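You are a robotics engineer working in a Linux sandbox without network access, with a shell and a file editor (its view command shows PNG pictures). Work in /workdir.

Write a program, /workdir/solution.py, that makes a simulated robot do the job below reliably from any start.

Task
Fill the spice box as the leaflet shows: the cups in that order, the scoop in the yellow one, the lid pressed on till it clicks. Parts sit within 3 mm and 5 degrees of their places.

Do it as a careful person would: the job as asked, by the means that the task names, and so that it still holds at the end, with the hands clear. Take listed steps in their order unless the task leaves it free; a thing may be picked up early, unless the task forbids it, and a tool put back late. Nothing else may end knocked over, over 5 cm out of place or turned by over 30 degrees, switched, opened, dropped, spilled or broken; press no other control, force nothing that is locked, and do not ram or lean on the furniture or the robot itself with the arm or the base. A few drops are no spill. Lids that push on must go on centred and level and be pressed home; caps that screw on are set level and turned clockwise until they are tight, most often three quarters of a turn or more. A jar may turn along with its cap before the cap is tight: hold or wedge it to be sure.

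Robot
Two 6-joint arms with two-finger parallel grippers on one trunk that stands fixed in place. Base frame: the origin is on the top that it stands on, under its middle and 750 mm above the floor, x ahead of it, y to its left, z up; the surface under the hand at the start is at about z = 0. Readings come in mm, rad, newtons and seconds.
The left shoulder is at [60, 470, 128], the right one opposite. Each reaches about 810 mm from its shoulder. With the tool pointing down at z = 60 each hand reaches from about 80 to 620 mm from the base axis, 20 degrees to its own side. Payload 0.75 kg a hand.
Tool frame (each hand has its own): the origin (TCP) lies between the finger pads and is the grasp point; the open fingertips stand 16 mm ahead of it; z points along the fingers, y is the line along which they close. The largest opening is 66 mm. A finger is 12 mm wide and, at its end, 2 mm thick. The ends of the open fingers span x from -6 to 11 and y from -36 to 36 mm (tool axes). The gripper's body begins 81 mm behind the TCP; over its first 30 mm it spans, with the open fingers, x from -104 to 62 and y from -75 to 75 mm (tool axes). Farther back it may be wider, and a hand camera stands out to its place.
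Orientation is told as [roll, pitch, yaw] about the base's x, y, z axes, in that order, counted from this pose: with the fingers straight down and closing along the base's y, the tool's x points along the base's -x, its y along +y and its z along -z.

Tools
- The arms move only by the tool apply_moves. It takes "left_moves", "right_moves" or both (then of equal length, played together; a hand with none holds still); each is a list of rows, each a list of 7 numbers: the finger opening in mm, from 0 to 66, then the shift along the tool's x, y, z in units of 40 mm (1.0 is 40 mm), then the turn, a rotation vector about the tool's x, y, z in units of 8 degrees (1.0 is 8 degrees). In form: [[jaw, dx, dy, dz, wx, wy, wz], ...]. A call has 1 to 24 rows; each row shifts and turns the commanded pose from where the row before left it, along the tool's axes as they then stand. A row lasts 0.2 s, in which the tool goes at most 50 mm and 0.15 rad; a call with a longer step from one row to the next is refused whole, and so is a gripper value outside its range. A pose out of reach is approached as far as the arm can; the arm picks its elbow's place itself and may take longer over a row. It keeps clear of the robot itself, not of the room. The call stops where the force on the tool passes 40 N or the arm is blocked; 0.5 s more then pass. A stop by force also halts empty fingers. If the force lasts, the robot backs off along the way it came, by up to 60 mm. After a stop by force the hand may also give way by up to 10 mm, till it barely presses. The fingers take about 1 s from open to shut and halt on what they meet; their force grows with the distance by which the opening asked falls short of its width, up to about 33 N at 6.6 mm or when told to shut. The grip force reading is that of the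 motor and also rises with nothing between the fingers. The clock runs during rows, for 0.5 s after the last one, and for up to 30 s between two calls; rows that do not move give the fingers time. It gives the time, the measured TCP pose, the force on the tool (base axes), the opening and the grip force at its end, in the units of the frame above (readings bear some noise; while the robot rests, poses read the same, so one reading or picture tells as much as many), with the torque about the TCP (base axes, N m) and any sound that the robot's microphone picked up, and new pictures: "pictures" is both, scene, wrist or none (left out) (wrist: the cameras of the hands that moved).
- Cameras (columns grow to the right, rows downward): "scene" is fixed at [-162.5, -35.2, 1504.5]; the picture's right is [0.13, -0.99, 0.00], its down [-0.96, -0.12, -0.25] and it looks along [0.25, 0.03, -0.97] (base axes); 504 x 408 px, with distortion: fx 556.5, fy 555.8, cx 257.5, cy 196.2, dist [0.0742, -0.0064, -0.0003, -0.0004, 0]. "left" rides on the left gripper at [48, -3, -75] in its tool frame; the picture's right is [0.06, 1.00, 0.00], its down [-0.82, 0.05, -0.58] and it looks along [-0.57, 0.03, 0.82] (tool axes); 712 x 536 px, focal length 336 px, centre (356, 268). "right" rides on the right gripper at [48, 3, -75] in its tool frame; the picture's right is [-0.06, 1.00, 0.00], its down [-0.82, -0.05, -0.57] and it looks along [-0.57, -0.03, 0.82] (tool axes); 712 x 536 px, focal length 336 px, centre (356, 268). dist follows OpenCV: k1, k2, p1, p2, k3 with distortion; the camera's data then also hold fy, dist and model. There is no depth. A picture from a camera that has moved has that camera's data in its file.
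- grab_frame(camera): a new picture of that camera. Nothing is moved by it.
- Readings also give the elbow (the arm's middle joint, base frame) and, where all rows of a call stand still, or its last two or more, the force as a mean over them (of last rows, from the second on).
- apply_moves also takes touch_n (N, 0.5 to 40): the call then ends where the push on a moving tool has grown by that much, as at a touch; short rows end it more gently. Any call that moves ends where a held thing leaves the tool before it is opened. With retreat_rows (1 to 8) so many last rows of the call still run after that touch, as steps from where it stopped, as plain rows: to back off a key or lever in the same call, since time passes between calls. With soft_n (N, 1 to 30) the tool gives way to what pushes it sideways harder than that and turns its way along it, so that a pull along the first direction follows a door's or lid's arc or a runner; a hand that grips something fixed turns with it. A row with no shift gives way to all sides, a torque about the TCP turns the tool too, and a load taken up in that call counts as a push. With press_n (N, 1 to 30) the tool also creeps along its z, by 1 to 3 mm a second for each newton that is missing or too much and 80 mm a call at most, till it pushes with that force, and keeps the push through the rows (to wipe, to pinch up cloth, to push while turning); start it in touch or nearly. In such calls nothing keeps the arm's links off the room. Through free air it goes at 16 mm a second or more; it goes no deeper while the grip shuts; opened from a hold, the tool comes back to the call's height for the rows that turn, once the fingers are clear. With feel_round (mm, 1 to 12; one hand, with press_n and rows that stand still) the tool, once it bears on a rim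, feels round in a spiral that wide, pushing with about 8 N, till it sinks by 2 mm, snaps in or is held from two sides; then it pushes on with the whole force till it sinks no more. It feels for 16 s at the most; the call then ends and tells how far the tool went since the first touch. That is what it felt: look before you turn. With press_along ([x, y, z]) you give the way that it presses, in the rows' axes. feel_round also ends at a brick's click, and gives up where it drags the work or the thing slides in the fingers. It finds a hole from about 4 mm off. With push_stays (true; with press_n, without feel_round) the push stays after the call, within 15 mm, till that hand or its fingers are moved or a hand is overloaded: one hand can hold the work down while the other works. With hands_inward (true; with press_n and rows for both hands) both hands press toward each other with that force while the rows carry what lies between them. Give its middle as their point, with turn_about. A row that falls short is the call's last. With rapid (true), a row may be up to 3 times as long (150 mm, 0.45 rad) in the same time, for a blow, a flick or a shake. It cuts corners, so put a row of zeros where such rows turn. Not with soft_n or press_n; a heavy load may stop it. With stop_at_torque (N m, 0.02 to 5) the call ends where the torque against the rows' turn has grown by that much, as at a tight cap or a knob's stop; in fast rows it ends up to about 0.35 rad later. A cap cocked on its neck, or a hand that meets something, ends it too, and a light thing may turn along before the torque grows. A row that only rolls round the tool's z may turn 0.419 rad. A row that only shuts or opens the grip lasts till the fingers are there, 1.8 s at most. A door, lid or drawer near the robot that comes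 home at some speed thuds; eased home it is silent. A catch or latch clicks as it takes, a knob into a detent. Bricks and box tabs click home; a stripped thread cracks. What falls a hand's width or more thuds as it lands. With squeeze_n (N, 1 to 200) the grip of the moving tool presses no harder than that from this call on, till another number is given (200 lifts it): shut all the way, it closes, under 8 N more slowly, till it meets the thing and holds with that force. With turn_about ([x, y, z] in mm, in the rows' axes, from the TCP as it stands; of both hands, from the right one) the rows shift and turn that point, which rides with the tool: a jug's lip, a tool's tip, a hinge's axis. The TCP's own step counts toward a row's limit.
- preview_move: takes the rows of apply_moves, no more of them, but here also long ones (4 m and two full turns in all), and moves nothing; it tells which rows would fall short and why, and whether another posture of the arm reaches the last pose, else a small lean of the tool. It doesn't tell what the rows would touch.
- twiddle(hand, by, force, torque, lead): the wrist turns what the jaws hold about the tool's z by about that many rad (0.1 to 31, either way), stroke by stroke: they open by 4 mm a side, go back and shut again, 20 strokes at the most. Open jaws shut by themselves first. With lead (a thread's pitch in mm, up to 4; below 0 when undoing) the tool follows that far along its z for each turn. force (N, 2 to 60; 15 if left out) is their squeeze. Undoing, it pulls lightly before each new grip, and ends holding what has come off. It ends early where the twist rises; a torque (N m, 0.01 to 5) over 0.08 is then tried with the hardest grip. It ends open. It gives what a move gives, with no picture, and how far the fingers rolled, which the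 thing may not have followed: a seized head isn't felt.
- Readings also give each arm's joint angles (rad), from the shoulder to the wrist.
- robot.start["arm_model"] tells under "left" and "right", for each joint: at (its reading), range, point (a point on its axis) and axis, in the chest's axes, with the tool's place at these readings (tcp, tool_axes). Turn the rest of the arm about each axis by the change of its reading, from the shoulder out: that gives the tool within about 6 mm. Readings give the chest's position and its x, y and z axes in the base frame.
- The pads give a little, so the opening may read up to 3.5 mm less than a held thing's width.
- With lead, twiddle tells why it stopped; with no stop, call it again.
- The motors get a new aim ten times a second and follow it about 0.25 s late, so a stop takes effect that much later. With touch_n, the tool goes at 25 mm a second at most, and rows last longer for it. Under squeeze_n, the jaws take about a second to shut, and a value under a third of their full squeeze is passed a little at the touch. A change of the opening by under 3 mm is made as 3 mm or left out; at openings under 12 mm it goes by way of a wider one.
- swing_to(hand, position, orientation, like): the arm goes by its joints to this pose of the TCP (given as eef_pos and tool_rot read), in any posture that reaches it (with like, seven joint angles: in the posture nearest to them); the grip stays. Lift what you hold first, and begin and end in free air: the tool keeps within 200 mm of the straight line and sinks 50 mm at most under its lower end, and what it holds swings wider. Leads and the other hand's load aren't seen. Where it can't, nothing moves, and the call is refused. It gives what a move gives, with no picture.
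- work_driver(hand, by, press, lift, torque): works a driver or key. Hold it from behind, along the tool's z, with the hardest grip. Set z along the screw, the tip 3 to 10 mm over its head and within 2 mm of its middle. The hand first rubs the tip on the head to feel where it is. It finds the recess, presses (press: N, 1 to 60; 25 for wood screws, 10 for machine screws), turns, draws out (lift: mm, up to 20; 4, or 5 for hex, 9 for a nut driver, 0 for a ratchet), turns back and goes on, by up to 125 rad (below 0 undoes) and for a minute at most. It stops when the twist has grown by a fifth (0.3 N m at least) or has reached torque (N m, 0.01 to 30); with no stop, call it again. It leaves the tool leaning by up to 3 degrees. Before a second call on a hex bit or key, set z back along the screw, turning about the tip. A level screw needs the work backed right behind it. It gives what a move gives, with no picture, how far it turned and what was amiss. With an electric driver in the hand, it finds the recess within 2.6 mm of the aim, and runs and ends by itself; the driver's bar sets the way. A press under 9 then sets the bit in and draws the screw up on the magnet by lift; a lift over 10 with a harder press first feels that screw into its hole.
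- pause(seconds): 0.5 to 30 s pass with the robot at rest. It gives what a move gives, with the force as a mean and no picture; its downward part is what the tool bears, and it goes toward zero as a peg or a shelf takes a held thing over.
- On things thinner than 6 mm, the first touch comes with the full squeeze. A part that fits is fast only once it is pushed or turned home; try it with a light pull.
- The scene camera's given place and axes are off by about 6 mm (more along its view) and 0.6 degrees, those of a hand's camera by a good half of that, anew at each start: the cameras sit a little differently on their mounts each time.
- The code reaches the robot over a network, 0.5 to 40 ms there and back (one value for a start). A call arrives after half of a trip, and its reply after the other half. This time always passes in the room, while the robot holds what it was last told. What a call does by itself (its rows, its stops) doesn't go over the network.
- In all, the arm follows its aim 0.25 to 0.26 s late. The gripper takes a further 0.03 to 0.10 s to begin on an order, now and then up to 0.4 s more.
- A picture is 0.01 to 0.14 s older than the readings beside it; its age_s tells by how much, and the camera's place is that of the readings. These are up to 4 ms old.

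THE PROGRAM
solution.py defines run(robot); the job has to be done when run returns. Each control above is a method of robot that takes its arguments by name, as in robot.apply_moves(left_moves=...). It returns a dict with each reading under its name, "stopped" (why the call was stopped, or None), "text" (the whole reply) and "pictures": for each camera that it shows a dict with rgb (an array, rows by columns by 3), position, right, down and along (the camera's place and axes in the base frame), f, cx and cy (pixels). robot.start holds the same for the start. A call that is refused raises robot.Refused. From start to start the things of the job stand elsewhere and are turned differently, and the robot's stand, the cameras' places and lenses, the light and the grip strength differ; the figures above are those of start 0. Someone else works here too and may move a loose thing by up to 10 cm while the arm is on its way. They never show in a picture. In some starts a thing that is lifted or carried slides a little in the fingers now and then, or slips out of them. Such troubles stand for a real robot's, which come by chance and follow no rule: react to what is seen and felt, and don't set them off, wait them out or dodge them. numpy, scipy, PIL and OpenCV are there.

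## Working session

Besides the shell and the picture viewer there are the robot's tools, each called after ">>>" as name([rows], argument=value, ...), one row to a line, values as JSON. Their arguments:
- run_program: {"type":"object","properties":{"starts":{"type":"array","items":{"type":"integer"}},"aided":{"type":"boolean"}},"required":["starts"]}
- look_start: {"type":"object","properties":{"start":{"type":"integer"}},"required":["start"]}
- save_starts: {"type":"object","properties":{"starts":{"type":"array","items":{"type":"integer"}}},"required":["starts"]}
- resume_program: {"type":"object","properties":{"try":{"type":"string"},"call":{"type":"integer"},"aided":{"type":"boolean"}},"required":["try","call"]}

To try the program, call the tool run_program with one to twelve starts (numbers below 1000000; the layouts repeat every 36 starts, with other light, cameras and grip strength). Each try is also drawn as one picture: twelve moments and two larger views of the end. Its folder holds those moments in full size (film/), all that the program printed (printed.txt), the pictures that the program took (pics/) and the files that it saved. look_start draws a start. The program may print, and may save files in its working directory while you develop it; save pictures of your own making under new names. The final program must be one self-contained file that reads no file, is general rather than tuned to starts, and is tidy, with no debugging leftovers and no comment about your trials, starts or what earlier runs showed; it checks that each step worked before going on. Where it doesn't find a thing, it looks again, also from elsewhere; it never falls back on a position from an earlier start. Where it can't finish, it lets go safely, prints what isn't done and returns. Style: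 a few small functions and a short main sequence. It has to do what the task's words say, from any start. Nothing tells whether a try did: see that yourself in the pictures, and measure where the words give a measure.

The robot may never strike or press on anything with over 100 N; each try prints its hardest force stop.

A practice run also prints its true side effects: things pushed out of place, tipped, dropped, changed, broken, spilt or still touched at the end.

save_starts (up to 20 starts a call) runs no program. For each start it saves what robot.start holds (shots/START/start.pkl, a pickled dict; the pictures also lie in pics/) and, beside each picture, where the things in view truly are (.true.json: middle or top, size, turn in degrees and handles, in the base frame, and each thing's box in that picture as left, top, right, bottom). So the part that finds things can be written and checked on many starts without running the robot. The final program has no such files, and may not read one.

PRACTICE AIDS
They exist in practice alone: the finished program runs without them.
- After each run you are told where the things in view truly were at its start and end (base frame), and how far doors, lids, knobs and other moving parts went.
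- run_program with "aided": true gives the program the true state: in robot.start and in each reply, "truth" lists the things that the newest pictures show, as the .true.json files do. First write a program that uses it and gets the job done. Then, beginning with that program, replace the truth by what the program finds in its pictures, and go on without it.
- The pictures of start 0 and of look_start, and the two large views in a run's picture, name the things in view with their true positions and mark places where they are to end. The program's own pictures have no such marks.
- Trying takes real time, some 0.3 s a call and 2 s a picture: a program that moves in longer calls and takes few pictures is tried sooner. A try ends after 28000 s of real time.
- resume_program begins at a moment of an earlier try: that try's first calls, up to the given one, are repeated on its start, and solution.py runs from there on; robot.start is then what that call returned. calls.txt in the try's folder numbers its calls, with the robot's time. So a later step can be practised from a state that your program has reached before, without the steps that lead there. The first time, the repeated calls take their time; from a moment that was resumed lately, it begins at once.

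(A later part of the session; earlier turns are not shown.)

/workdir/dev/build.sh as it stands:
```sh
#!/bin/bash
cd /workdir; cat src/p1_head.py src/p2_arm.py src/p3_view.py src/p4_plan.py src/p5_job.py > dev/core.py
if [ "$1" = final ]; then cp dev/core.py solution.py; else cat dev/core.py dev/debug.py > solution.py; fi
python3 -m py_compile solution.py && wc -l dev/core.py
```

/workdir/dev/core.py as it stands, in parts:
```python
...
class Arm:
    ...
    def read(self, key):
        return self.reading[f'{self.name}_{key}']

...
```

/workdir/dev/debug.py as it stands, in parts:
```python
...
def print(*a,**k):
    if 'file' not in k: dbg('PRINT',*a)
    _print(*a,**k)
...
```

```bash
cd /workdir && cat src/p5_job.py && cat dev/debug.py
```

```text
# ---------------------------------------------------------------- the job

# Survey poses of an arm, in degrees and mm: its bearing inward, the wrist's reach, the camera's bearing, the lean.
SURVEY = [(15, 290, -60, 20), (15, 290, 90, 20), (15, 420, 115, 0), (15, 420, -25, 20),
          (45, 420, 5, 20), (45, 420, 145, 0), (45, 290, 120, 20), (45, 290, -30, 20),
          (70, 290, -5, 20), (70, 290, 145, 20), (70, 420, 170, 0), (70, 420, 30, 20)]
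REST = (5, 330, 5, 0)
PARTS = [*SLOTS, 'scoop', 'lid']


def lookout(arm, bearing, reach, yaw, lean):
    """The tool's pose for a line of SURVEY."""
    axes = tool_axes(-arm.side * np.radians(yaw), np.radians(lean))
    wrist = at_height(arm.shoulder, 250 + HAND) + reach * heading(-arm.side * np.radians(bearing))
    return wrist + HAND * axes[:, 2], axes


def slot(name):
    """A part's pose in the filled box, from the middle of the box's foot; ring cups face that middle."""
    seat = SEAT[kind_of(name)] * UP
    if SLOTS.get(name) is None:
        return Pose(seat, SCOOP_YAW if name == 'scoop' else None)
    bearing = np.radians(SLOTS[name])
    return Pose(seat + RING_RADIUS * heading(bearing), bearing + np.pi)


class Job:
    """What is known of the table, and the steps of the work."""

    def __init__(self, robot):
        self.arms = [Arm(robot, 'left'), Arm(robot, 'right')]
        self.at_work = set(self.arms)      # arms that are away from their rest
        self.loose = {}                    # poses of the box and of the parts outside it
        self.seated = {}                   # poses of the parts in the box, from its middle

    # -- getting about

    @property
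    def box(self):
        return self.loose['box'].place

    def obstacles(self, *but):
        parts = [(*pose.place[:2], *SIZE[kind_of(name)]) for name, pose in self.loose.items() if name not in but]
        return np.array(ROBOT + parts, float)

    def back(self):
        """The x that the hands keep in front of; the leaflet stands behind it."""
        return self.box[0] + 110 if 'box' in self.loose else np.inf

    def clear(self, arm):
        """Lift an empty hand over everything on the table."""
        lacking = 105 - arm.pose()[0][2]
        if lacking > 10:
            arm.rise(lacking)
        if arm.read('finger_gap') < 64:
            arm.grip(66)
        arm.renew_aim()

    def rest(self, arm):
        if arm in self.at_work:
            self.clear(arm)
            arm.follow(best_route(arm, *lookout(arm, *REST), self.obstacles(), self.back()))
            self.at_work.discard(arm)

    def travel(self, arm, place, axes):
        """Take an empty hand to a pose, with the other arm out of the way."""
        for other in self.at_work - {arm}:
            self.rest(other)
        self.at_work.add(arm)
        self.clear(arm)
        arm.follow(best_route(arm, place, axes, self.obstacles(), self.back()), wait=2)

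    # -- finding things

    def floor(self, name, place):
        """The height that a part's foot has at a place."""
        inside = name != 'box' and 'box' in self.loose and apart(place, self.box) < 89
        return SEAT[kind_of(name)] if inside else 0.

    def note(self, views, wanted=None):
        """Take the poses of loose parts from pictures; the wanted one may be in the box. Gives the names seen."""
        sightings = [s for view in views for kind in SIZE for s in sight(view, kind)]
        if wanted in PARTS:
            sightings += [s for view in views for s in sight(view, kind_of(wanted), SEAT[kind_of(wanted)])]
        sightings = [s for s in sightings if abs(s.pose.place[2] - self.floor(s.name, s.pose.place)) < 7]
        seen = set()
        for name in {s.name for s in sightings} - set(self.seated):
            group = agreeing(sightings, name, 6)
            best = max(group, key=lambda s: s.match.score * s.match.seen / np.linalg.norm(s.view.place - s.pose.place))
            if best.match.score > .6 or len(group) > 1:
                self.record(name, best.pose)
                seen.add(name)
        return seen

    def record(self, name, pose):
        self.loose[name] = Pose(at_height(pose.place, self.floor(name, pose.place)), pose.yaw if name == 'scoop' else None)

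    def survey(self):
        """Look over the table with both hands, calibrate the arms by those pictures and find the parts."""
        views = []
        for arm in self.arms:
            for line in SURVEY:
                self.travel(arm, *lookout(arm, *line))
                views.append(arm.look())
        for kinds, spread, within in ((('cup', 'lid'), (15, 15, .06, 0), 70), (RIMS, (4, 2.5, .01, 0), 8)):
            sightings = [s for view in views for kind in kinds for s in sight(view, kind, 0., spread)]
            groups = [agreeing(sightings, name, within) for name in (*SLOTS, 'lid', 'box')]
            if sum(len(group) > 2 for group in groups) < 4:
                raise Trouble('too few parts in sight to calibrate by')
            calibrate(self.arms, [group for group in groups if len(group) > 1])
            for view in views:
                view.update()
        self.note(views)

    def search(self, name):
        """Look for a part from the survey poses, beginning near where it was last."""
        last = self.loose.pop(name, Pose(np.array([250., 0., 0.]), None)).place
        lookouts = [(arm, *lookout(arm, *line)) for arm in self.arms for line in SURVEY]
        for arm, place, axes in sorted(lookouts, key=lambda l: apart(l[1] - 60 * l[2][:, 0], last)):
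            self.travel(arm, place, axes)
            if name in self.note([arm.look()], name):
                return
        raise Trouble(f'the {name} is nowhere to be seen')

    def find_box(self, view):
        """The box's place in a close picture, by its rim and the cups in it."""
        cups = [('cup', pose.place) for name, pose in self.seated.items() if name in SLOTS]
        match = fit(view, outline(('box', np.zeros(3)), *cups), self.box, (2.5, 1, .002, 0), 14)
        if match.score < .3:
            raise Trouble('the box is not where it was')
        self.record('box', Pose(match.place, None))
        return match.place

    def inspect(self, view, name):
        """Measure anew where the parts in the box sit; the named one has to be seen there."""
        middle = self.find_box(view)
        rim = fit(view, outline(('box', np.zeros(3))), middle, (1, 1, 0, 0), 6)
        middle = rim.place if rim.score > .4 else middle
        for part, pose in list(self.seated.items()):
            found = track(view, part, Pose(middle + pose.place, pose.yaw))
            if found:
                self.seated[part] = Pose(at_height(found.place - middle, pose.place[2]), found.yaw)
            elif part == name:
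                self.record(name, self.pose_of(name))
                del self.seated[name]
                raise Trouble(f'the {name} is not in its place')

    def off_by(self, name):
        """How far a seated part is from its slot, as a share of what is allowed."""
        pose, goal = self.seated[name], slot(name)
        return max(apart(pose.place, goal.place) / 3, abs(wrap(pose.yaw - goal.yaw)) / np.radians(5) if name == 'scoop' else 0)

    # -- handling

    def pose_of(self, name):
        if name in self.seated:
            return Pose(self.box + self.seated[name].place, self.seated[name].yaw)
        return self.loose[name]

    def plan(self, name):
        """How to take a part to its slot, or to a free spot first where no arm can do both ends well."""
        kind, source, target = kind_of(name), self.pose_of(name), Pose(self.box + slot(name).place, slot(name).yaw)
        at_source = self.obstacles(name, 'box' if source.place[2] else None)
        at_box, around = self.obstacles(name, 'box'), self.obstacles(name)
        best = direct_plan(self.arms, kind, source, target, (at_source, at_box), self.back())
        total = best.cost
        if total > 12 and name not in self.seated:
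            for place in free_spots(kind, around, self.box):
                spot = Pose(place, target.yaw if kind == 'scoop' else None)
                first = direct_plan(self.arms, kind, source, spot, (at_source, around), self.back())
                cost = first.cost + 8 + (apart(place, source.place) + apart(place, target.place)) / 200
                if cost < total:
                    cost += direct_plan(self.arms, kind, spot, target, (around, at_box), self.back()).cost
                    best, total = (first, cost) if cost < total else (best, total)
        if total > 100:
            raise Trouble(f'the {name} is out of reach')
        return best

    def look_again(self, arm, name):
        """Check a part's pose from close by; gives how far it was off."""
        before, view = self.pose_of(name), arm.look()
        if name in self.seated:
            self.inspect(view, name)
        else:
            seen, found = self.note([view]), track(view, name, before)
            if found:
                self.record(name, found)
            elif name not in seen:
                self.search(name)
                return np.inf
        after = self.pose_of(name)
        return apart(before.place, after.place) + (20 * abs(wrap(after.yaw - before.yaw)) if name == 'scoop' else 0)

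    def pick(self, name, plan):
        """Grip a part; gives its foot in tool axes, or None if it wasn't where the plan had it."""
        grasp, arm, kind = plan.grasp, plan.grasp.arm, plan.grasp.kind

        def stance(above):
            pose = self.pose_of(name)
            place, axes = grasp_pose(grasp, pose.place, plan.pick_yaw if pose.yaw is None else pose.yaw + grasp.flip)
            return place + above * UP, axes

        inside = self.pose_of(name).place[2] > 0
        top = max(SIZE[kind][1], 46 - self.pose_of(name).place[2] if inside else 0) - TIP_HEIGHT[kind]
        self.travel(arm, *stance(110 - stance(0)[0][2]))
        if self.look_again(arm, name) > 15:
            return None
        arm.move(*stance(top + 16), step=14)
        if self.look_again(arm, name) > 5:
            return None
        opening = GRIP_WIDTH[kind] + 7 if inside and kind != 'lid' else OPENING[kind]
        if opening < 66:
            arm.grip(opening)
        if not arm.glide(*stance(0), level=.7 if inside else 1.):
            raise Trouble(f'the fingers are blocked over the {name}')
        arm.grip(0, SQUEEZE)
        if abs(arm.read('finger_gap') - GRIP_WIDTH[kind]) > 2.5:
            raise Trouble(f'the fingers missed the {name}')
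        arm.held_width = arm.read('finger_gap')
        place, axes = arm.pose()
        return (self.pose_of(name).place - place) @ axes * [1, 0, 1]

    def held(self, view, kind, foot):
        """The held part's foot (tool axes) and its tilt, as the picture shows them; hides the part in the view."""
        place, axes = view.arm.pose(view.q)
        if kind == 'scoop':
            return foot, np.zeros(3)
        shape = outline((kind, np.zeros(3)))
        match = fit(view, shape, place + axes @ foot, (2, 3, .06, 0), 20)
        if match.score < .35 or np.linalg.norm(match.turned) > .25:
            raise Trouble(f'the {kind} is not as it should be in the fingers')
        if kind == 'cup':
            body = np.vstack([shape.points, shape.points * [1, 1, 0]]) * [1.08, 1.08, 1]
            view.hide(match.place + body @ turn(match.turned).T)
        return (match.place - place) @ axes, match.turned

    def line_up(self, arm, name, foot, above):
        """Hold a part level over its slot, by eye; gives its foot anew, the tool's axes and the box's middle."""
        for _ in range(4):
            view = arm.look()
            foot, tilt = self.held(view, kind_of(name), foot)
            middle, axes = self.find_box(view), turn(-tilt) @ arm.pose()[1]
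            target = middle + at_height(slot(name).place, above)
            if np.linalg.norm(tilt) < .03 and apart(target, arm.point(foot)) < 5:
                break
            arm.move(target - axes @ foot, axes, 6)
        return foot, axes, middle

    def roomiest(self, name):
        """The place near a cup's slot that leaves most room to the wall and to the cups around."""
        goal = slot(name).place
        others = np.array([pose.place[:2] for part, pose in self.seated.items() if part != name]).reshape(-1, 2)

        def merit(shift):
            place = goal[:2] + shift
            room = min(58.5 - np.hypot(*place), *(np.hypot(*(others - place).T) - 56), 1.2)
            return room - .25 * np.hypot(*shift)

        return goal + at_height(max(product(np.arange(-2, 2.1, .25), repeat=2), key=merit), 0)

    def seat(self, arm, name, foot):
        """Lower a held part into its slot."""
        goal = slot(name).place
        entry = at_height(self.roomiest(name) if name in SLOTS else goal, 37)
        for _ in range(3):
            foot, axes, middle = self.line_up(arm, name, foot, 54)
            if arm.glide(middle + entry, axes, foot, high=2.5, step=6) and arm.glide(middle + goal + .5 * UP, axes, foot):
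                return
            arm.rise(56 - arm.point(foot)[2], 8)
        raise Trouble(f'the {name} does not go in')

    def press_home(self, arm):
        """Press the lid down, harder and harder, till it clicks."""
        heard = ''
        for force in range(6, 36, 3):
            heard = arm.press(force)
            if heard or arm.read('force')[2] > 32:
                break
        arm.press(0)
        if 'snap' not in heard and 'click' not in heard:
            raise Trouble('the lid does not click')

    def carry(self, name, plan, foot):
        """Lift a gripped part and take it over the plan's target."""
        arm, kind = plan.grasp.arm, plan.grasp.kind
        arm.rise(CARRY_HEIGHT[kind] - arm.point(foot)[2])
        axes = tool_axes(plan.put_yaw, plan.grasp.lean)
        place = at_height(plan.target.place, CARRY_HEIGHT[kind]) - axes @ foot
        arm.follow(best_route(arm, place, axes, self.obstacles(name), self.back(), SIZE[kind][0]))
        arm.move(place - (CARRY_HEIGHT[kind] - 55) * UP, axes, 8)

    def park(self, arm, name, foot):
        """Set a held part on the table under it."""
        place, axes = at_height(arm.point(foot), 0), arm.pose()[1]
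        arm.move(place + 12 * UP - axes @ foot, axes, 10)
        arm.glide(place, axes, foot, level=3)
        self.loose[name] = Pose(place, np.arctan2(*axes[1::-1, 0]) + np.pi if name == 'scoop' else None)
        arm.grip(OPENING[kind_of(name)])

    def transfer(self, name):
        """One go at taking a part to its slot, or nearer to it."""
        kind, plan = kind_of(name), self.plan(name)
        arm, foot = plan.grasp.arm, self.pick(name, plan)
        if foot is None:
            return
        self.in_hand = arm, foot
        if name in self.seated:
            self.record(name, self.pose_of(name))
            del self.seated[name]
            goal, axes = self.box + slot(name).place, tool_axes(plan.put_yaw, plan.grasp.lean)
            arm.glide(goal + 3 * UP, axes, foot, high=2)
            arm.glide(goal + .5 * UP, axes, foot)
        else:
            self.carry(name, plan, foot)
            if not plan.target.place[2]:
                self.park(arm, name, foot)
                self.loose[name] = plan.target
                return
            self.seat(arm, name, foot)
        if name == 'lid':
            self.press_home(arm)
        arm.grip(GRIP_WIDTH[kind] + 5.5)
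        del self.loose[name]
        self.seated[name] = slot(name)
        self.clear(arm)
        if name != 'lid':
            self.inspect(arm.look(), name)

    def recover(self, name):
        """After trouble: put down what a hand still holds, and find a part that was dropped."""
        for arm in self.at_work:
            if arm.held_width is not None:
                foot, axes = self.in_hand[1], arm.pose()[1]
                arm.rise(max(0, 66 - arm.point(foot)[2]))
                spot = min(free_spots(kind_of(name), self.obstacles(name), self.box),
                           key=lambda p: apart(p, arm.pose()[0]) + 3 * max(0, apart(p, arm.shoulder) - 520))
                arm.move(at_height(spot, 66) - axes @ foot, axes)
                self.park(arm, name, foot)
            elif arm.opening == 0:
                arm.grip(GRIP_WIDTH[kind_of(name)] + 5.5)
                if name not in self.seated:
                    self.record(name, Pose(arm.pose()[0], 0.))
            else:
                continue
            self.clear(arm)
            if name not in self.note([arm.look()], name) | set(self.seated):
                self.search(name)

    def put_in(self, name):
        """Go on until a part sits in its slot."""
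        for attempt in range(8):
            try:
                for needed in ('box', name):
                    if needed not in {**self.loose, **self.seated}:
                        self.search(needed)
                self.transfer(name)
            except Trouble as trouble:
                print(f'{name}: {trouble}')
                self.recover(name)
            if name in self.seated and self.off_by(name) < (.6 if attempt < 2 else .8):
                return
        raise Trouble(f'the {name} could not be put in its place')


def run(robot):
    job, to_do = Job(robot), list(PARTS)
    try:
        job.survey()
        while to_do:
            job.put_in(to_do[0])
            to_do.pop(0)
    except (Trouble, robot.Refused) as trouble:
        print(f'Stopped: {trouble}. Not done: {", ".join(to_do)}.')
    for arm in job.arms:
        job.rest(arm)


# ================================================================ development only
import pickle, traceback, functools, os
np.set_printoptions(precision=2,suppress=True,linewidth=220)
_OUT=open('out.txt','w'); _S={'t':0,'n':0,'truth':{},'depth':0,'views':[],'moves':[]}
def dbg(*a): print('%4.0f #%d'%(_S['t'],_S['n']),' '*_S['depth'],*a,file=_OUT,flush=True)
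_print=print
def print(*a,**k):
    if 'file' not in k: dbg('PRINT',*a)
    _print(*a,**k)
class _Robot:
    def __init__(s,r): s.r=r; s.start=r.start; s.Refused=r.Refused; s.take(r.start)
    def take(s,o):
        _S['t']=o.get('t',_S['t'])
        for t in o.get('truth') or []: _S['truth'][t['name'].replace('spice ','').replace('box lid','lid').replace(' cup','')]=t
    def __getattr__(s,k):
        def f(**a):
            o=getattr(s.r,k)(**a); _S['n']+=1; s.take(o)
            for key in('stopped','heard'):
                if o.get(key): dbg('!!',key,o[key])
            for key in o:
                if 'reach' in key or 'short' in key: dbg('!!',key,o[key])
            return o
        return f
def _wrap(owner,name,show,always=False):
    g=owner if isinstance(owner,dict) else None
    f=g[name] if g else getattr(owner,name)
    @functools.wraps(f)
    def w(*a,**k):
        if always: dbg('>',name,*[x for x in a if isinstance(x,str)])
        _S['depth']+=always
        try: r=f(*a,**k)
        finally: _S['depth']-=always
        if show:
            m=show(r,*a,**k)
            if m: dbg(name,*m)
        return r
    if g: g[name]=w
    else: setattr(owner,name,w)
def _T(n):
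    t=_S['truth'].get(n); return None if t is None else np.array([*t['centre'][:2],t['centre'][2]-SIZE[kind_of(n)][1]/2])
def _rel():
    b=_T('box'); o=[]
    for n in PARTS:
        if _T(n) is not None and b is not None and apart(_T(n),b)<89: o.append('%s%s%s'%(n[:4],(_T(n)-b-slot(n).place).round(1),'' if not _S['truth'][n]['tilt'] else 't%d'%_S['truth'][n]['tilt'])+(' yaw %d'%_S['truth'][n]['yaw'] if n=='scoop' else ''))
    return ' '.join(o)
def _look(v,arm):
    _S['views'].append(dict(n=_S['n'],arm=arm.name,errors=arm.errors.copy(),gap=arm.read('finger_gap'),q=v.q,pic=dict(f=v.f,cx=v.middle[0]+.5,cy=v.middle[1]+.5),truth=dict(_S['truth']),fits=[],t=_S['t']))
    v.log=_S['views'][-1]; return ['view',len(_S['views'])-1,arm.name]
def _fit(m,view,shape,place,spread,reach=8):
    if hasattr(view,'log') and len(view.log['fits'])<80: view.log['fits'].append((shape,place,spread,reach,m))
    if reach in(14,20,12,6) and spread[0]<3: return [len(shape.points),'reach',reach,'at',m.place,'shift',m.place-place,'tilt',np.degrees(m.turned).round(1),'score %.2f seen %.2f'%(m.score,m.seen)]
def _follow(r,arm,path,insist=False):
    q=arm.joints(); e=arm.pose(q)[0]-arm.pose(path[-1])[0]; _S['moves'].append((_S['n'],arm.name,insist,arm.aim_sure,arm.held_width,np.array(path),arm.aim.copy(),arm.way.copy(),q))
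    return ['~' if insist else '',arm.name[0],len(path),arm.pose()[0].round(1),'e',(about_z(-q[0])@e).round(1),'x',((arm.aim-q-lead(q,arm.way))*1e3).round().astype(int),''.join('-0+'[int(w)+1] for w in arm.way),'F',arm.read('force')]
_wrap(Arm,'glide',lambda r,arm,goal,axes,ahead=np.zeros(3),**k:[r,'miss',(arm.point(ahead)-goal).round(1),'tilt',np.degrees(turn_between(axes,arm.pose()[1])).round(1)])
_wrap(Arm,'press',lambda r,arm,f:[f,r,arm.pose()[0].round(1),'F',arm.read('force'),(arm.joints()*1e3).round(1)])
_wrap(Arm,'look',_look); _wrap(globals(),'fit',_fit); _wrap(Arm,'follow',_follow)
_wrap(Arm,'grip',lambda r,a,*x:[x,'gap',a.read('finger_gap'),a.read('grasp_force'),a.pose()[0].round(1),'F',a.read('force')])
_wrap(globals(),'calibrate',lambda r,arms,g:[{x[0].name:len(x) for x in g}]+['\n      %s %s %s %s'%(a.name,np.degrees(a.errors[:6]).round(2),a.errors[6:12].round(1),np.degrees(a.errors[12:]).round(2)) for a in arms])
_wrap(Job,'note',lambda r,j,*s:['%s%s'%(n[:4],(j.loose[n].place-(_T(n) if _T(n) is not None else 0))[:2].round(1))+(' yaw %.1f/%s'%(np.degrees(j.loose[n].yaw),_S['truth'].get(n,{}).get('yaw')) if n=='scoop' else '') for n in r] or ['nothing'])
_wrap(Job,'plan',lambda p,j,n:[n,'cost %.1f'%p.cost,p.grasp.arm.name,'lean',round(np.degrees(p.grasp.lean)),'flip',p.grasp.flip>0,'yaws',np.degrees([p.pick_yaw,p.put_yaw]).round(),'from',j.pose_of(n).place.round(),'to',p.target.place.round()])
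_wrap(Job,'inspect',lambda r,j,v,n:[' '.join('%s%s'%(k[:4],(p.place-slot(k).place)[:2].round(1))+(' yaw %.1f'%np.degrees(p.yaw) if k=='scoop' else '') for k,p in j.seated.items()),'\n           TRUE',_rel()])
for _n in('put_in','pick','line_up','search','recover','park','press_home','survey'): _wrap(Job,_n,None,True)
_run=run
def run(robot):
    r=_Robot(robot)
    try: _run(r)
    except Exception: dbg(traceback.format_exc()); raise
    finally:
        dbg('END',_rel())
        for v in _S['views']: v['fits']=[(tuple(s),p,sp,re,tuple(m)) for s,p,sp,re,m in v['fits']]
        pickle.dump(dict(start=robot.start,views=_S['views'],moves=_S['moves']),open('log.pkl','wb'))
```

```bash
cd /workdir && sed -i 's/self.back()), wait=2)/self.back()))/' src/p5_job.py && python3 - <<'E'
import re
p='/workdir/src/p5_job.py'; s=open(p).read()
s=s.replace("""        self.seated = {}                   # poses of the parts in the box, from its middle
""","""        self.seated = {}                   # poses of the parts in the box, from its middle
        self.in_hand = None                # foot of the part last gripped, in tool axes
""")
s=s.replace("self.in_hand = arm, foot","self.in_hand = foot").replace("self.in_hand[1]","self.in_hand")
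open(p,'w').write(s)
E
cat > dev/lint.py <<'E'
"""tiny static check: undefined globals, unknown attributes, wrong keywords/arity, unused names"""
import ast,builtins,symtable,sys,re
src=open('/workdir/dev/core.py').read(); tree=ast.parse(src)
top=symtable.symtable(src,'c','exec'); known={s.get_name() for s in top.get_symbols() if s.is_assigned() or s.is_imported() or s.is_namespace()}|set(dir(builtins))
def walk(t):
    for s in t.get_symbols():
        if s.is_global() and s.get_name() not in known: print('undefined',s.get_name(),'in',t.get_name())
        if t.get_type()=='function' and s.is_local() and not s.is_referenced() and not s.get_name().startswith(('_','.')) and s.get_name()!='self' and not any(s.get_name() in [x.get_name() for x in c.get_symbols()] for c in t.get_children()): print('unused',s.get_name(),'in',t.get_name())
    for c in t.get_children(): walk(c)
walk(top)
defs={}
for n in ast.walk(tree):
    if isinstance(n,ast.FunctionDef): defs.setdefault(n.name,[]).append(n)
for n in ast.walk(tree):
    if isinstance(n,ast.Call):
        meth=isinstance(n.func,ast.Attribute); name=n.func.attr if meth else getattr(n.func,'id',None)
        if meth and isinstance(n.func.value,ast.Name) and n.func.value.id in('np','cv2'): continue
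        if name in defs and len(defs[name])==1:
            d=defs[name][0]; a=[x.arg for x in d.args.args if x.arg!='self']
            if meth!=(bool(d.args.args) and d.args.args[0].arg=='self'): continue
            star=any(isinstance(x,ast.Starred) for x in n.args)
            for k in n.keywords:
                if k.arg and k.arg not in a and not d.args.kwarg: print('bad keyword',name,k.arg,n.lineno)
            if not star and not d.args.vararg and (len(n.args)>len(a) or len(n.args)+len(n.keywords)<len(a)-len(d.args.defaults)): print('arity',name,n.lineno)
    if isinstance(n,ast.Attribute) and isinstance(n.value,ast.Name) and n.value.id in('self','arm','view','job') and isinstance(n.ctx,ast.Load):
        if n.attr not in defs and not any(isinstance(m,ast.Attribute) and m.attr==n.attr and isinstance(m.ctx,ast.Store) for m in ast.walk(tree)): print('attr?',n.attr,n.lineno)
for name in known-set(dir(builtins))|set(defs):
    if len(re.findall(r'\b'+name+r'\b',src))<2 and name not in('run','__init__'): print('never used',name)
for i,l in enumerate(src.split('\n')):
    if len(l)>130: print('long',i+1,len(l))
E
echo 'python3 dev/lint.py' >> dev/build.sh; dev/build.sh
```

```text
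1027 dev/core.py
unused here in press
unused tint in spice_in
unused name in agreeing
unused within in agreeing
unused seed in agreeing
unused shapes in calibrate
unused pad in hand_points
unused but in obstacles
unused kinds in survey
unused spread in survey
unused within in survey
unused sightings in survey
```

```bash
cd /workdir && sed -i "/print('unused'/d" dev/lint.py && dev/build.sh
```

```text
1027 dev/core.py
```

>>> run_program(starts=[1,14,3,5], aided=true)

```text
start 1: the program ran to its end; ended at 656 s after 418 calls; force stops 0; side effects: none; picture: runs/016_start1/film.png
truly, at the start (base frame, mm): turmeric cup middle [96.0, -241.0, 20.0], turned -155.0 degrees; chilli cup middle [148.0, 317.0, 20.0], turned 1.0 degrees; salt cup middle [372.0, -365.0, 20.0], turned 90.0 degrees; cardamom cup middle [132.0, 183.0, 20.0], turned 6.0 degrees; lentil cup middle [414.0, 173.0, 20.0], turned 117.0 degrees; mustard cup middle [372.0, 393.0, 20.0], turned 96.0 degrees; cumin cup middle [230.0, 422.0, 20.0], turned 95.0 degrees; spice scoop middle [205.0, -295.0, 5.0], turned 169.0 degrees; spice box lid middle [359.0, -205.0, 18.0], turned -102.0 degrees; spice box middle [310.0, 25.0, 23.0], turned -90.0 degrees; spice box leaflet middle [584.0, 25.0, 133.0], turned -90.0 degrees; rice tin middle [231.0, -490.0, 23.0], turned -90.0 degrees; stew tin middle [361.0, -500.0, 23.0], turned -90.0 degrees
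truly, at the end (base frame, mm): turmeric cup middle [308.0, 24.0, 24.0], turned -66.0 degrees; chilli cup middle [366.0, 24.0, 24.0], turned -135.0 degrees; salt cup middle [336.0, -28.0, 24.0], turned 178.0 degrees; cardamom cup middle [280.0, -26.0, 24.0], turned 138.0 degrees; lentil cup middle [252.0, 24.0, 24.0], turned -67.0 degrees; mustard cup middle [280.0, 73.0, 24.0], turned 50.0 degrees; cumin cup middle [338.0, 73.0, 24.0], turned -13.0 degrees; spice scoop middle [310.0, 22.0, 36.0], turned -90.0 degrees; spice box lid middle [310.0, 24.0, 52.0], turned -87.0 degrees; pan lid middle [570.0, 485.0, 106.0], turned -94.0 degrees; stew tin middle [361.0, -500.0, 23.0], turned -90.0 degrees; clear tub middle [570.0, 485.0, 50.0], turned -94.0 degrees; tiffin lid middle [483.0, -555.0, 18.0], turned -90.0 degrees; rice tin middle [231.0, -490.0, 23.0], turned -90.0 degrees; dal tin middle [376.0, -630.0, 23.0], turned -90.0 degrees; tiffin carrier middle [237.0, -630.0, 70.0], turned -90.0 degrees

start 14: the program ran to its end; ended at 678 s after 435 calls; force stops 0; side effects: none; picture: runs/016_start14/film.png
truly, at the start (base frame, mm): turmeric cup middle [398.0, -348.0, 20.0], turned 180.0 degrees; chilli cup middle [275.0, 312.0, 20.0], turned -178.0 degrees; salt cup middle [116.0, -59.0, 20.0], turned -6.0 degrees; cardamom cup middle [225.0, -126.0, 20.0], turned -169.0 degrees; lentil cup middle [432.0, 252.0, 20.0], turned -19.0 degrees; mustard cup middle [159.0, 124.0, 20.0], turned -12.0 degrees; cumin cup middle [252.0, 202.0, 20.0], turned 84.0 degrees; spice scoop middle [147.0, -252.0, 5.0], turned 6.0 degrees; spice box lid middle [385.0, -210.0, 18.0], turned -90.0 degrees; spice box middle [310.0, 25.0, 23.0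], turned -90.0 degrees; spice box leaflet middle [584.0, 25.0, 133.0], turned -90.0 degrees; stew tin middle [361.0, -500.0, 23.0], turned -90.0 degrees; rice tin middle [231.0, -490.0, 23.0], turned -90.0 degrees; tiffin lid middle [483.0, -555.0, 18.0], turned -90.0 degrees
truly, at the end (base frame, mm): turmeric cup middle [310.0, 24.0, 24.0], turned 89.0 degrees; chilli cup middle [368.0, 24.0, 24.0], turned 32.0 degrees; salt cup middle [338.0, -26.0, 24.0], turned 54.0 degrees; cardamom cup middle [282.0, -28.0, 24.0], turned -168.0 degrees; lentil cup middle [253.0, 23.0, 24.0], turned 162.0 degrees; mustard cup middle [281.0, 74.0, 24.0], turned 0.0 degrees; cumin cup middle [339.0, 73.0, 24.0], turned 20.0 degrees; spice scoop middle [310.0, 22.0, 36.0], turned -90.0 degrees; spice box lid middle [310.0, 24.0, 52.0], turned -105.0 degrees; pan lid middle [570.0, 485.0, 106.0], turned -94.0 degrees; stew tin middle [361.0, -500.0, 23.0], turned -90.0 degrees; clear tub middle [570.0, 485.0, 50.0], turned -94.0 degrees; tiffin lid middle [483.0, -555.0, 18.0], turned -90.0 degrees; rice tin middle [231.0, -490.0, 23.0], turned -90.0 degrees; dal tin middle [376.0, -630.0, 23.0], turned -90.0 degrees; tiffin carrier middle [237.0, -630.0, 70.0], turned -90.0 degrees
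mustard: stopped in row 9 (left hand): the held thing left the tool; the commanded pose is now the measured one

start 3: the program ran to its end; ended at 747 s after 511 calls; force stops 0; side effects: none; picture: runs/016_start3/film.png
truly, at the start (base frame, mm): turmeric cup middle [32.0, -303.0, 20.0], turned 89.0 degrees; chilli cup middle [138.0, 27.0, 20.0], turned 16.0 degrees; salt cup middle [281.0, -173.0, 20.0], turned -70.0 degrees; cardamom cup middle [412.0, 219.0, 20.0], turned -4.0 degrees; lentil cup middle [390.0, 354.0, 20.0], turned 137.0 degrees; mustard cup middle [90.0, 173.0, 20.0], turned 66.0 degrees; cumin cup middle [259.0, 124.0, 20.0], turned 79.0 degrees; spice scoop middle [144.0, -156.0, 5.0], turned -167.0 degrees; spice box lid middle [384.0, -371.0, 18.0], turned -88.0 degrees; spice box middle [311.0, -25.0, 23.0], turned -90.0 degrees; spice box leaflet middle [584.0, -25.0, 133.0], turned -90.0 degrees; stew tin middle [361.0, -550.0, 23.0], turned -90.0 degrees; rice tin middle [231.0, -540.0, 23.0], turned -90.0 degrees; pan lid middle [570.0, 435.0, 106.0], turned -94.0 degrees
truly, at the end (base frame, mm): turmeric cup middle [310.0, -26.0, 24.0], turned 120.0 degrees; chilli cup middle [367.0, -25.0, 24.0], turned 166.0 degrees; salt cup middle [338.0, -75.0, 24.0], turned -10.0 degrees; cardamom cup middle [281.0, -74.0, 24.0], turned -153.0 degrees; lentil cup middle [252.0, -25.0, 24.0], turned 137.0 degrees; mustard cup middle [280.0, 25.0, 24.0], turned 81.0 degrees; cumin cup middle [340.0, 24.0, 24.0], turned 19.0 degrees; spice scoop middle [310.0, -27.0, 36.0], turned -90.0 degrees; spice box lid middle [310.0, -25.0, 52.0], turned -28.0 degrees; pan lid middle [570.0, 435.0, 106.0], turned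 -94.0 degrees; stew tin middle [361.0, -550.0, 23.0], turned -90.0 degrees; clear tub middle [570.0, 435.0, 50.0], turned -94.0 degrees; rice tin middle [231.0, -540.0, 23.0], turned -90.0 degrees; tiffin lid middle [483.0, -605.0, 18.0], turned -90.0 degrees; dal tin middle [376.0, -680.0, 23.0], turned -90.0 degrees; tiffin carrier middle [237.0, -680.0, 70.0], turned -90.0 degrees

start 5: the program ran to its end; ended at 655 s after 431 calls; force stops 0; side effects: none; picture: runs/016_start5/film.png
truly, at the start (base frame, mm): turmeric cup middle [292.0, 143.0, 20.0], turned 77.0 degrees; chilli cup middle [188.0, 292.0, 20.0], turned -130.0 degrees; salt cup middle [49.0, -324.0, 20.0], turned 24.0 degrees; cardamom cup middle [197.0, 155.0, 20.0], turned -175.0 degrees; lentil cup middle [394.0, 140.0, 20.0], turned 154.0 degrees; mustard cup middle [161.0, 74.0, 20.0], turned 105.0 degrees; cumin cup middle [433.0, 248.0, 20.0], turned 54.0 degrees; spice scoop middle [211.0, -173.0, 5.0], turned -102.0 degrees; spice box lid middle [365.0, -283.0, 18.0], turned -88.0 degrees; spice box middle [310.0, -25.0, 23.0], turned -90.0 degrees; spice box leaflet middle [584.0, -25.0, 133.0], turned -90.0 degrees; pan lid middle [570.0, 435.0, 106.0], turned -94.0 degrees; clear tub middle [570.0, 435.0, 50.0], turned -94.0 degrees
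truly, at the end (base frame, mm): turmeric cup middle [309.0, -26.0, 24.0], turned 69.0 degrees; chilli cup middle [368.0, -25.0, 24.0], turned 108.0 degrees; salt cup middle [338.0, -75.0, 24.0], turned -141.0 degrees; cardamom cup middle [281.0, -76.0, 24.0], turned -40.0 degrees; lentil cup middle [252.0, -26.0, 24.0], turned -56.0 degrees; mustard cup middle [282.0, 24.0, 24.0], turned 120.0 degrees; cumin cup middle [339.0, 25.0, 24.0], turned 114.0 degrees; spice scoop middle [310.0, -27.0, 36.0], turned -90.0 degrees; spice box lid middle [310.0, -25.0, 52.0], turned -43.0 degrees; pan lid middle [570.0, 435.0, 106.0], turned -94.0 degrees; stew tin middle [361.0, -550.0, 23.0], turned -90.0 degrees; clear tub middle [570.0, 435.0, 50.0], turned -94.0 degrees; rice tin middle [231.0, -540.0, 23.0], turned -90.0 degrees; tiffin lid middle [483.0, -605.0, 18.0], turned -90.0 degrees; dal tin middle [376.0, -680.0, 23.0], turned -90.0 degrees; tiffin carrier middle [237.0, -680.0, 70.0], turned -90.0 degrees
```

```bash
cd /workdir; for s in 1 14; do echo == $s; grep -E "put_in|PRINT|inspect|TRUE|!!|END|Error|press|plan" runs/016_start$s/out.txt | cut -c1-210; done
```

```text
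== 1
 158 #88  > put_in turmeric
 158 #88   plan turmeric cost 1.3 right lean 12 flip False yaws [ 75. 165.] from [  93. -238.    0.] to [310.  27.   4.]
 229 #120   inspect turm[-0.7  0.2] 
           TRUE turm[-1.  0.  0.]
 229 #120  > put_in cardamom
 229 #120   plan cardamom cost 0.1 left lean 0 flip False yaws [285.  60.] from [132. 186.   0.] to [279. -23.   4.]
 297 #167   inspect turm[-0.6  1.3] card[0.1 1.1] 
           TRUE turm[-1.  1.  0.] card[-0.4  0.6  0. ]
 297 #167  > put_in salt
 297 #167   plan salt cost 0.1 right lean 0 flip False yaws [ 30. 120.] from [ 369. -365.    0.] to [339. -22.   4.]
 346 #202   inspect turm[0.2 0.7] card[0.3 1.1] salt[0.  0.1] 
           TRUE turm[-1.  1.  0.] card[-1.4  0.6  0. ] salt[-0.6  0.6  0. ]
 346 #202  > put_in chilli
 346 #202   plan chilli cost 2.6 left lean 24 flip False yaws [315. 180.] from [148. 321.   0.] to [366.  26.   4.]
 403 #242   inspect turm[-0.8  0.9] card[-1.8  1.5] salt[-3.7 -2.7] chil[-0.8 -0.1] 
           TRUE turm[0. 1. 0.] card[-1.4  1.6  0. ] salt[-2.6 -2.4  0. ] chil[-0.2  0.   0. ]
 403 #242  > put_in cumin
 403 #242   plan cumin cost 0.1 left lean 0 flip False yaws [345. 240.] from [231. 425.   0.] to [337.  77.   4.]
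 452 #277   inspect turm[-1.8 -0.1] card[-2.   2.1] salt[-3.6 -1.5] chil[-0.9  0.7] cumi[-0.  -0.3] 
           TRUE turm[-1. -1.  0.] card[-1.4  1.6  0. ] salt[-2.6 -2.4  0. ] chil[-0.2  0.   0. ] cumi[ 0.4 -0.6  0. ]
 452 #277  > put_in mustard
 452 #277   plan mustard cost 0.0 left lean 0 flip False yaws [345. 300.] from [373. 394.   0.] to [280.  76.   4.]
 506 #318   inspect turm[-1.8 -0.4] card[-2.1  1.8] salt[-4.8 -1.1] chil[-0.8  0. ] cumi[ 0.  -0.6] must[-0.5 -0.3] 
           TRUE turm[-1. -1.  0.] card[-1.4  1.6  0. ] salt[-2.6 -2.4  0. ] chil[-0.2  0.   0. ] cumi[ 0.4 -0.6  0. ] must[-0.4 -0.6  0. ]
 506 #318  > put_in lentil
 506 #318   plan lentil cost 0.5 left lean 0 flip False yaws [180. 360.] from [414. 175.   0.] to [251.  26.   4.]
 559 #354   inspect turm[-1.9 -0.6] card[-0.7 -0.3] salt[-3.8 -0.7] chil[-0.7 -0. ] cumi[ 0.1 -0.7] must[-0.2  0. ] lent[-0.2  0.2] 
           TRUE turm[-1. -1.  0.] card[-0.4 -0.4  0. ] salt[-1.6 -2.4  0. ] chil[-0.2  0.   0. ] cumi[ 0.4 -0.6  0. ] must[-0.4 -0.6  0. ] lent[ 0.2 -0.   0. ]
 559 #354  > put_in scoop
 559 #354   plan scoop cost 1.6 right lean 0 flip True yaws [349.  90.] from [ 204. -293.    0.] to [309.  26.  31.]
 603 #381   inspect turm[-1.9 -0.6] card[ 0.4 -0.4] salt[-1.1 -2. ] chil[0.2 0.1] cumi[ 1.1 -0.7] must[0.6 0. ] lent[1.1 0.2] scoo[ 1.  -0.5] yaw -90.5 
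           TRUE turm[-1.  0.  0.] card[-0.4 -0.4  0. ] salt[-1.6 -2.4  0. ] chil[-0.2  0.   0. ] cumi[ 0.4 -0.6  0. ] must[-0.4  0.4  0. ] lent[ 0.2 -0.   0. ] scoo[ 1. -1.  0.] yaw -90
 603 #381  > put_in lid
 603 #381   plan lid cost 0.2 right lean 0 flip False yaws [45. 60.] from [ 357. -204.    0.] to [309.  26.  34.]
 638 #407   > press_home
 639 #408    press 6  [308.1  26.3  71.6] F [7.9, 14.8, 15.0] [1127.   789.2  867.3  -44.9 1457.1   33.4]
 641 #409    press 9  [308.   25.8  71.1] F [7.2, 16.9, 14.9] [1127.   787.1  872.9  -44.9 1453.6   33.5]
 642 #410    press 12  [307.8  25.6  70.2] F [5.5, 12.3, 15.1] [1126.2  786.2  877.6  -42.3 1449.8   33.1]
 643 #411    press 15  [307.7  25.4  69.4] F [2.2, 2.9, 14.2] [1125.9  785.5  881.5  -41.7 1446.9   33. ]
 645 #412    !! heard snap
 645 #412    press 18 snap [307.2  24.4  65.8] F [-1.3, -0.9, 11.4] [1125.9  784.8  894.6  -41.6 1437.6   33.2]
 646 #413    press 0  [307.3  24.3  65.8] F [7.0, 13.3, 11.9] [1125.8  784.9  894.7  -41.7 1437.6   33.1]
 656 #418  END turm[-2.  0.  0.] card[-1.4 -0.4  0. ] salt[-2.6 -2.4  0. ] chil[-1.2  0.   0. ] cumi[-0.6 -0.6  0. ] must[-1.4 -0.6  0. ] lent[-0.8 -0.   0. ] scoo[ 0. -2.  0.] yaw -90 lid[0. 0. 0.]
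== 14
 156 #88  > put_in turmeric
 156 #88   plan turmeric cost 0.9 right lean 0 flip False yaws [150.  60.] from [ 402. -347.    0.] to [313.  26.   4.]
 242 #128   inspect turm[-0.7  0.1] 
           TRUE turm[-1.  0.  0.]
 242 #128  > put_in cardamom
 242 #128   plan cardamom cost 0.0 right lean 0 flip False yaws [60. 60.] from [ 227. -125.    0.] to [284. -23.   4.]
 286 #164   inspect turm[-0.4  0.4] card[0.2 0.3] 
           TRUE turm[-1.  0.  0.] card[-0.4  0.6  0. ]
 286 #164  > put_in salt
 286 #164   plan salt cost 0.1 right lean 0 flip False yaws [  0. 120.] from [119. -58.   0.] to [342. -24.   4.]
 308 #175   plan salt cost 0.1 right lean 0 flip False yaws [ 60. 120.] from [168.  -8.   0.] to [342. -24.   4.]
 358 #211   inspect turm[-0.4  0.2] card[0.3 0.2] salt[ 0.2 -0.2] 
           TRUE turm[-1.  0.  0.] card[-0.4  0.6  0. ] salt[-0.6 -0.4  0. ]
 358 #211  > put_in chilli
 358 #211   plan chilli cost 0.1 left lean 0 flip False yaws [330. 180.] from [277. 313.   0.] to [370.  25.   4.]
 409 #245   inspect turm[0.4 0.7] card[1.2 0.5] salt[1.  0.2] chil[1.4 0.6] 
           TRUE turm[-1.  0.  0.] card[-0.4  0.6  0. ] salt[-0.6 -0.4  0. ] chil[0.8 0.  0. ]
 409 #245  > put_in cumin
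 409 #245   plan cumin cost 0.1 left lean 0 flip False yaws [300. 240.] from [254. 203.   0.] to [342.  76.   4.]
 454 #279   inspect turm[0.1 0.7] card[0.9 0.6] salt[0.6 0.6] chil[1.1 0.6] cumi[ 0.6 -0.1] 
           TRUE turm[-1.  0.  0.] card[-0.4  0.6  0. ] salt[-0.6 -0.4  0. ] chil[0.8 0.  0. ] cumi[ 0.4 -0.6  0. ]
 454 #279  > put_in mustard
 454 #279   plan mustard cost 0.0 left lean 0 flip False yaws [285. 300.] from [161. 125.   0.] to [284.  75.   4.]
 471 #291   !! stopped stopped in row 9 (left hand): the held thing left the tool; the commanded pose is now the measured one
 471 #291   PRINT mustard: stopped in row 9 (left hand): the held thing left the tool; the commanded pose is now the measured one
 476 #296   plan mustard cost 0.0 left lean 0 flip False yaws [285. 300.] from [140. 154.   0.] to [284.  75.   4.]
 520 #331   inspect turm[-0.1  0.4] card[0.6 0.5] salt[-0.1  0.3] chil[0.8 0.5] cumi[ 0.2 -0.2] must[-0.7 -1. ] 
           TRUE turm[0. 0. 0.] card[-0.4  0.6  0. ] salt[-0.6 -0.4  0. ] chil[0.8 0.  0. ] cumi[ 0.4 -0.6  0. ] must[-1.4 -0.6  0. ]
 520 #331  > put_in lentil
 520 #331   plan lentil cost 1.5 left lean 12 flip False yaws [180. 360.] from [433. 252.   0.] to [255.  25.   4.]
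 568 #363   inspect turm[-0.1  0.1] card[ 1.4 -1.8] salt[ 0.1 -0.1] chil[0.7 0.4] cumi[ 0.1 -0.5] must[-0.3  0.7] lent[ 0.6 -0.4] 
           TRUE turm[0. 0. 0.] card[ 0.6 -1.4  0. ] salt[-0.6 -0.4  0. ] chil[0.8 0.  0. ] cumi[ 0.4 -0.6  0. ] must[-0.4  1.4  0. ] lent[ 0.2 -0.   0. ]
 568 #363  > put_in scoop
 568 #363   plan scoop cost 0.8 right lean 0 flip True yaws [185.  90.] from [ 150. -251.    0.] to [313.  25.  31.]
 619 #394   inspect turm[-0.1  0.1] card[ 1.2 -2.4] salt[ 0.2 -0.7] chil[ 0.7 -0.3] cumi[ 0.4 -0.8] must[-0.3  0.6] lent[ 0.4 -1. ] scoo[ 0.  -0.5] yaw -89.9 
           TRUE turm[0. 0. 0.] card[ 0.6 -1.4  0. ] salt[-0.6 -0.4  0. ] chil[0.8 0.  0. ] cumi[ 0.4 -0.6  0. ] must[-0.4  1.4  0. ] lent[ 0.2 -0.   0. ] scoo[ 0. -1.  0.] yaw -90
 619 #394  > put_in lid
 619 #394   plan lid cost 0.5 right lean 0 flip False yaws [75. 60.] from [ 389. -209.    0.] to [313.  25.  34.]
 660 #425   > press_home
 661 #426    press 6  [312.1  25.1  69.5] F [7.4, 13.0, 13.9] [1091.4  785.   885.    18.6 1477.8   65.2]
 663 #427    press 9  [312.1  24.6  69.4] F [8.4, 14.7, 15.3] [1093.4  776.6  900.9   11.9 1463.9   66. ]
 664 #428    press 12  [311.9  24.   69.1] F [9.1, 16.6, 16.5] [1095.   764.4  924.9    6.8 1442.7   66.8]
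 665 #429    !! heard snap
 665 #429    press 15 snap [311.5  23.5  67.6] F [9.3, 15.9, 16.2] [1096.4  754.1  948.9    3.3 1421.    66.7]
 667 #430    press 0  [311.   23.2  67.2] F [6.5, 11.3, 8.8] [1099.3  749.1  959.7   -3.4 1411.8   69.9]
 678 #435  END turm[0. 0. 0.] card[ 0.6 -2.4  0. ] salt[-0.6 -0.4  0. ] chil[0.8 0.  0. ] cumi[ 0.4 -0.6  0. ] must[-0.4  0.4  0. ] lent[ 0.2 -1.   0. ] scoo[ 0. -2.  0.] yaw -90 lid[0. 0. 0.]
```

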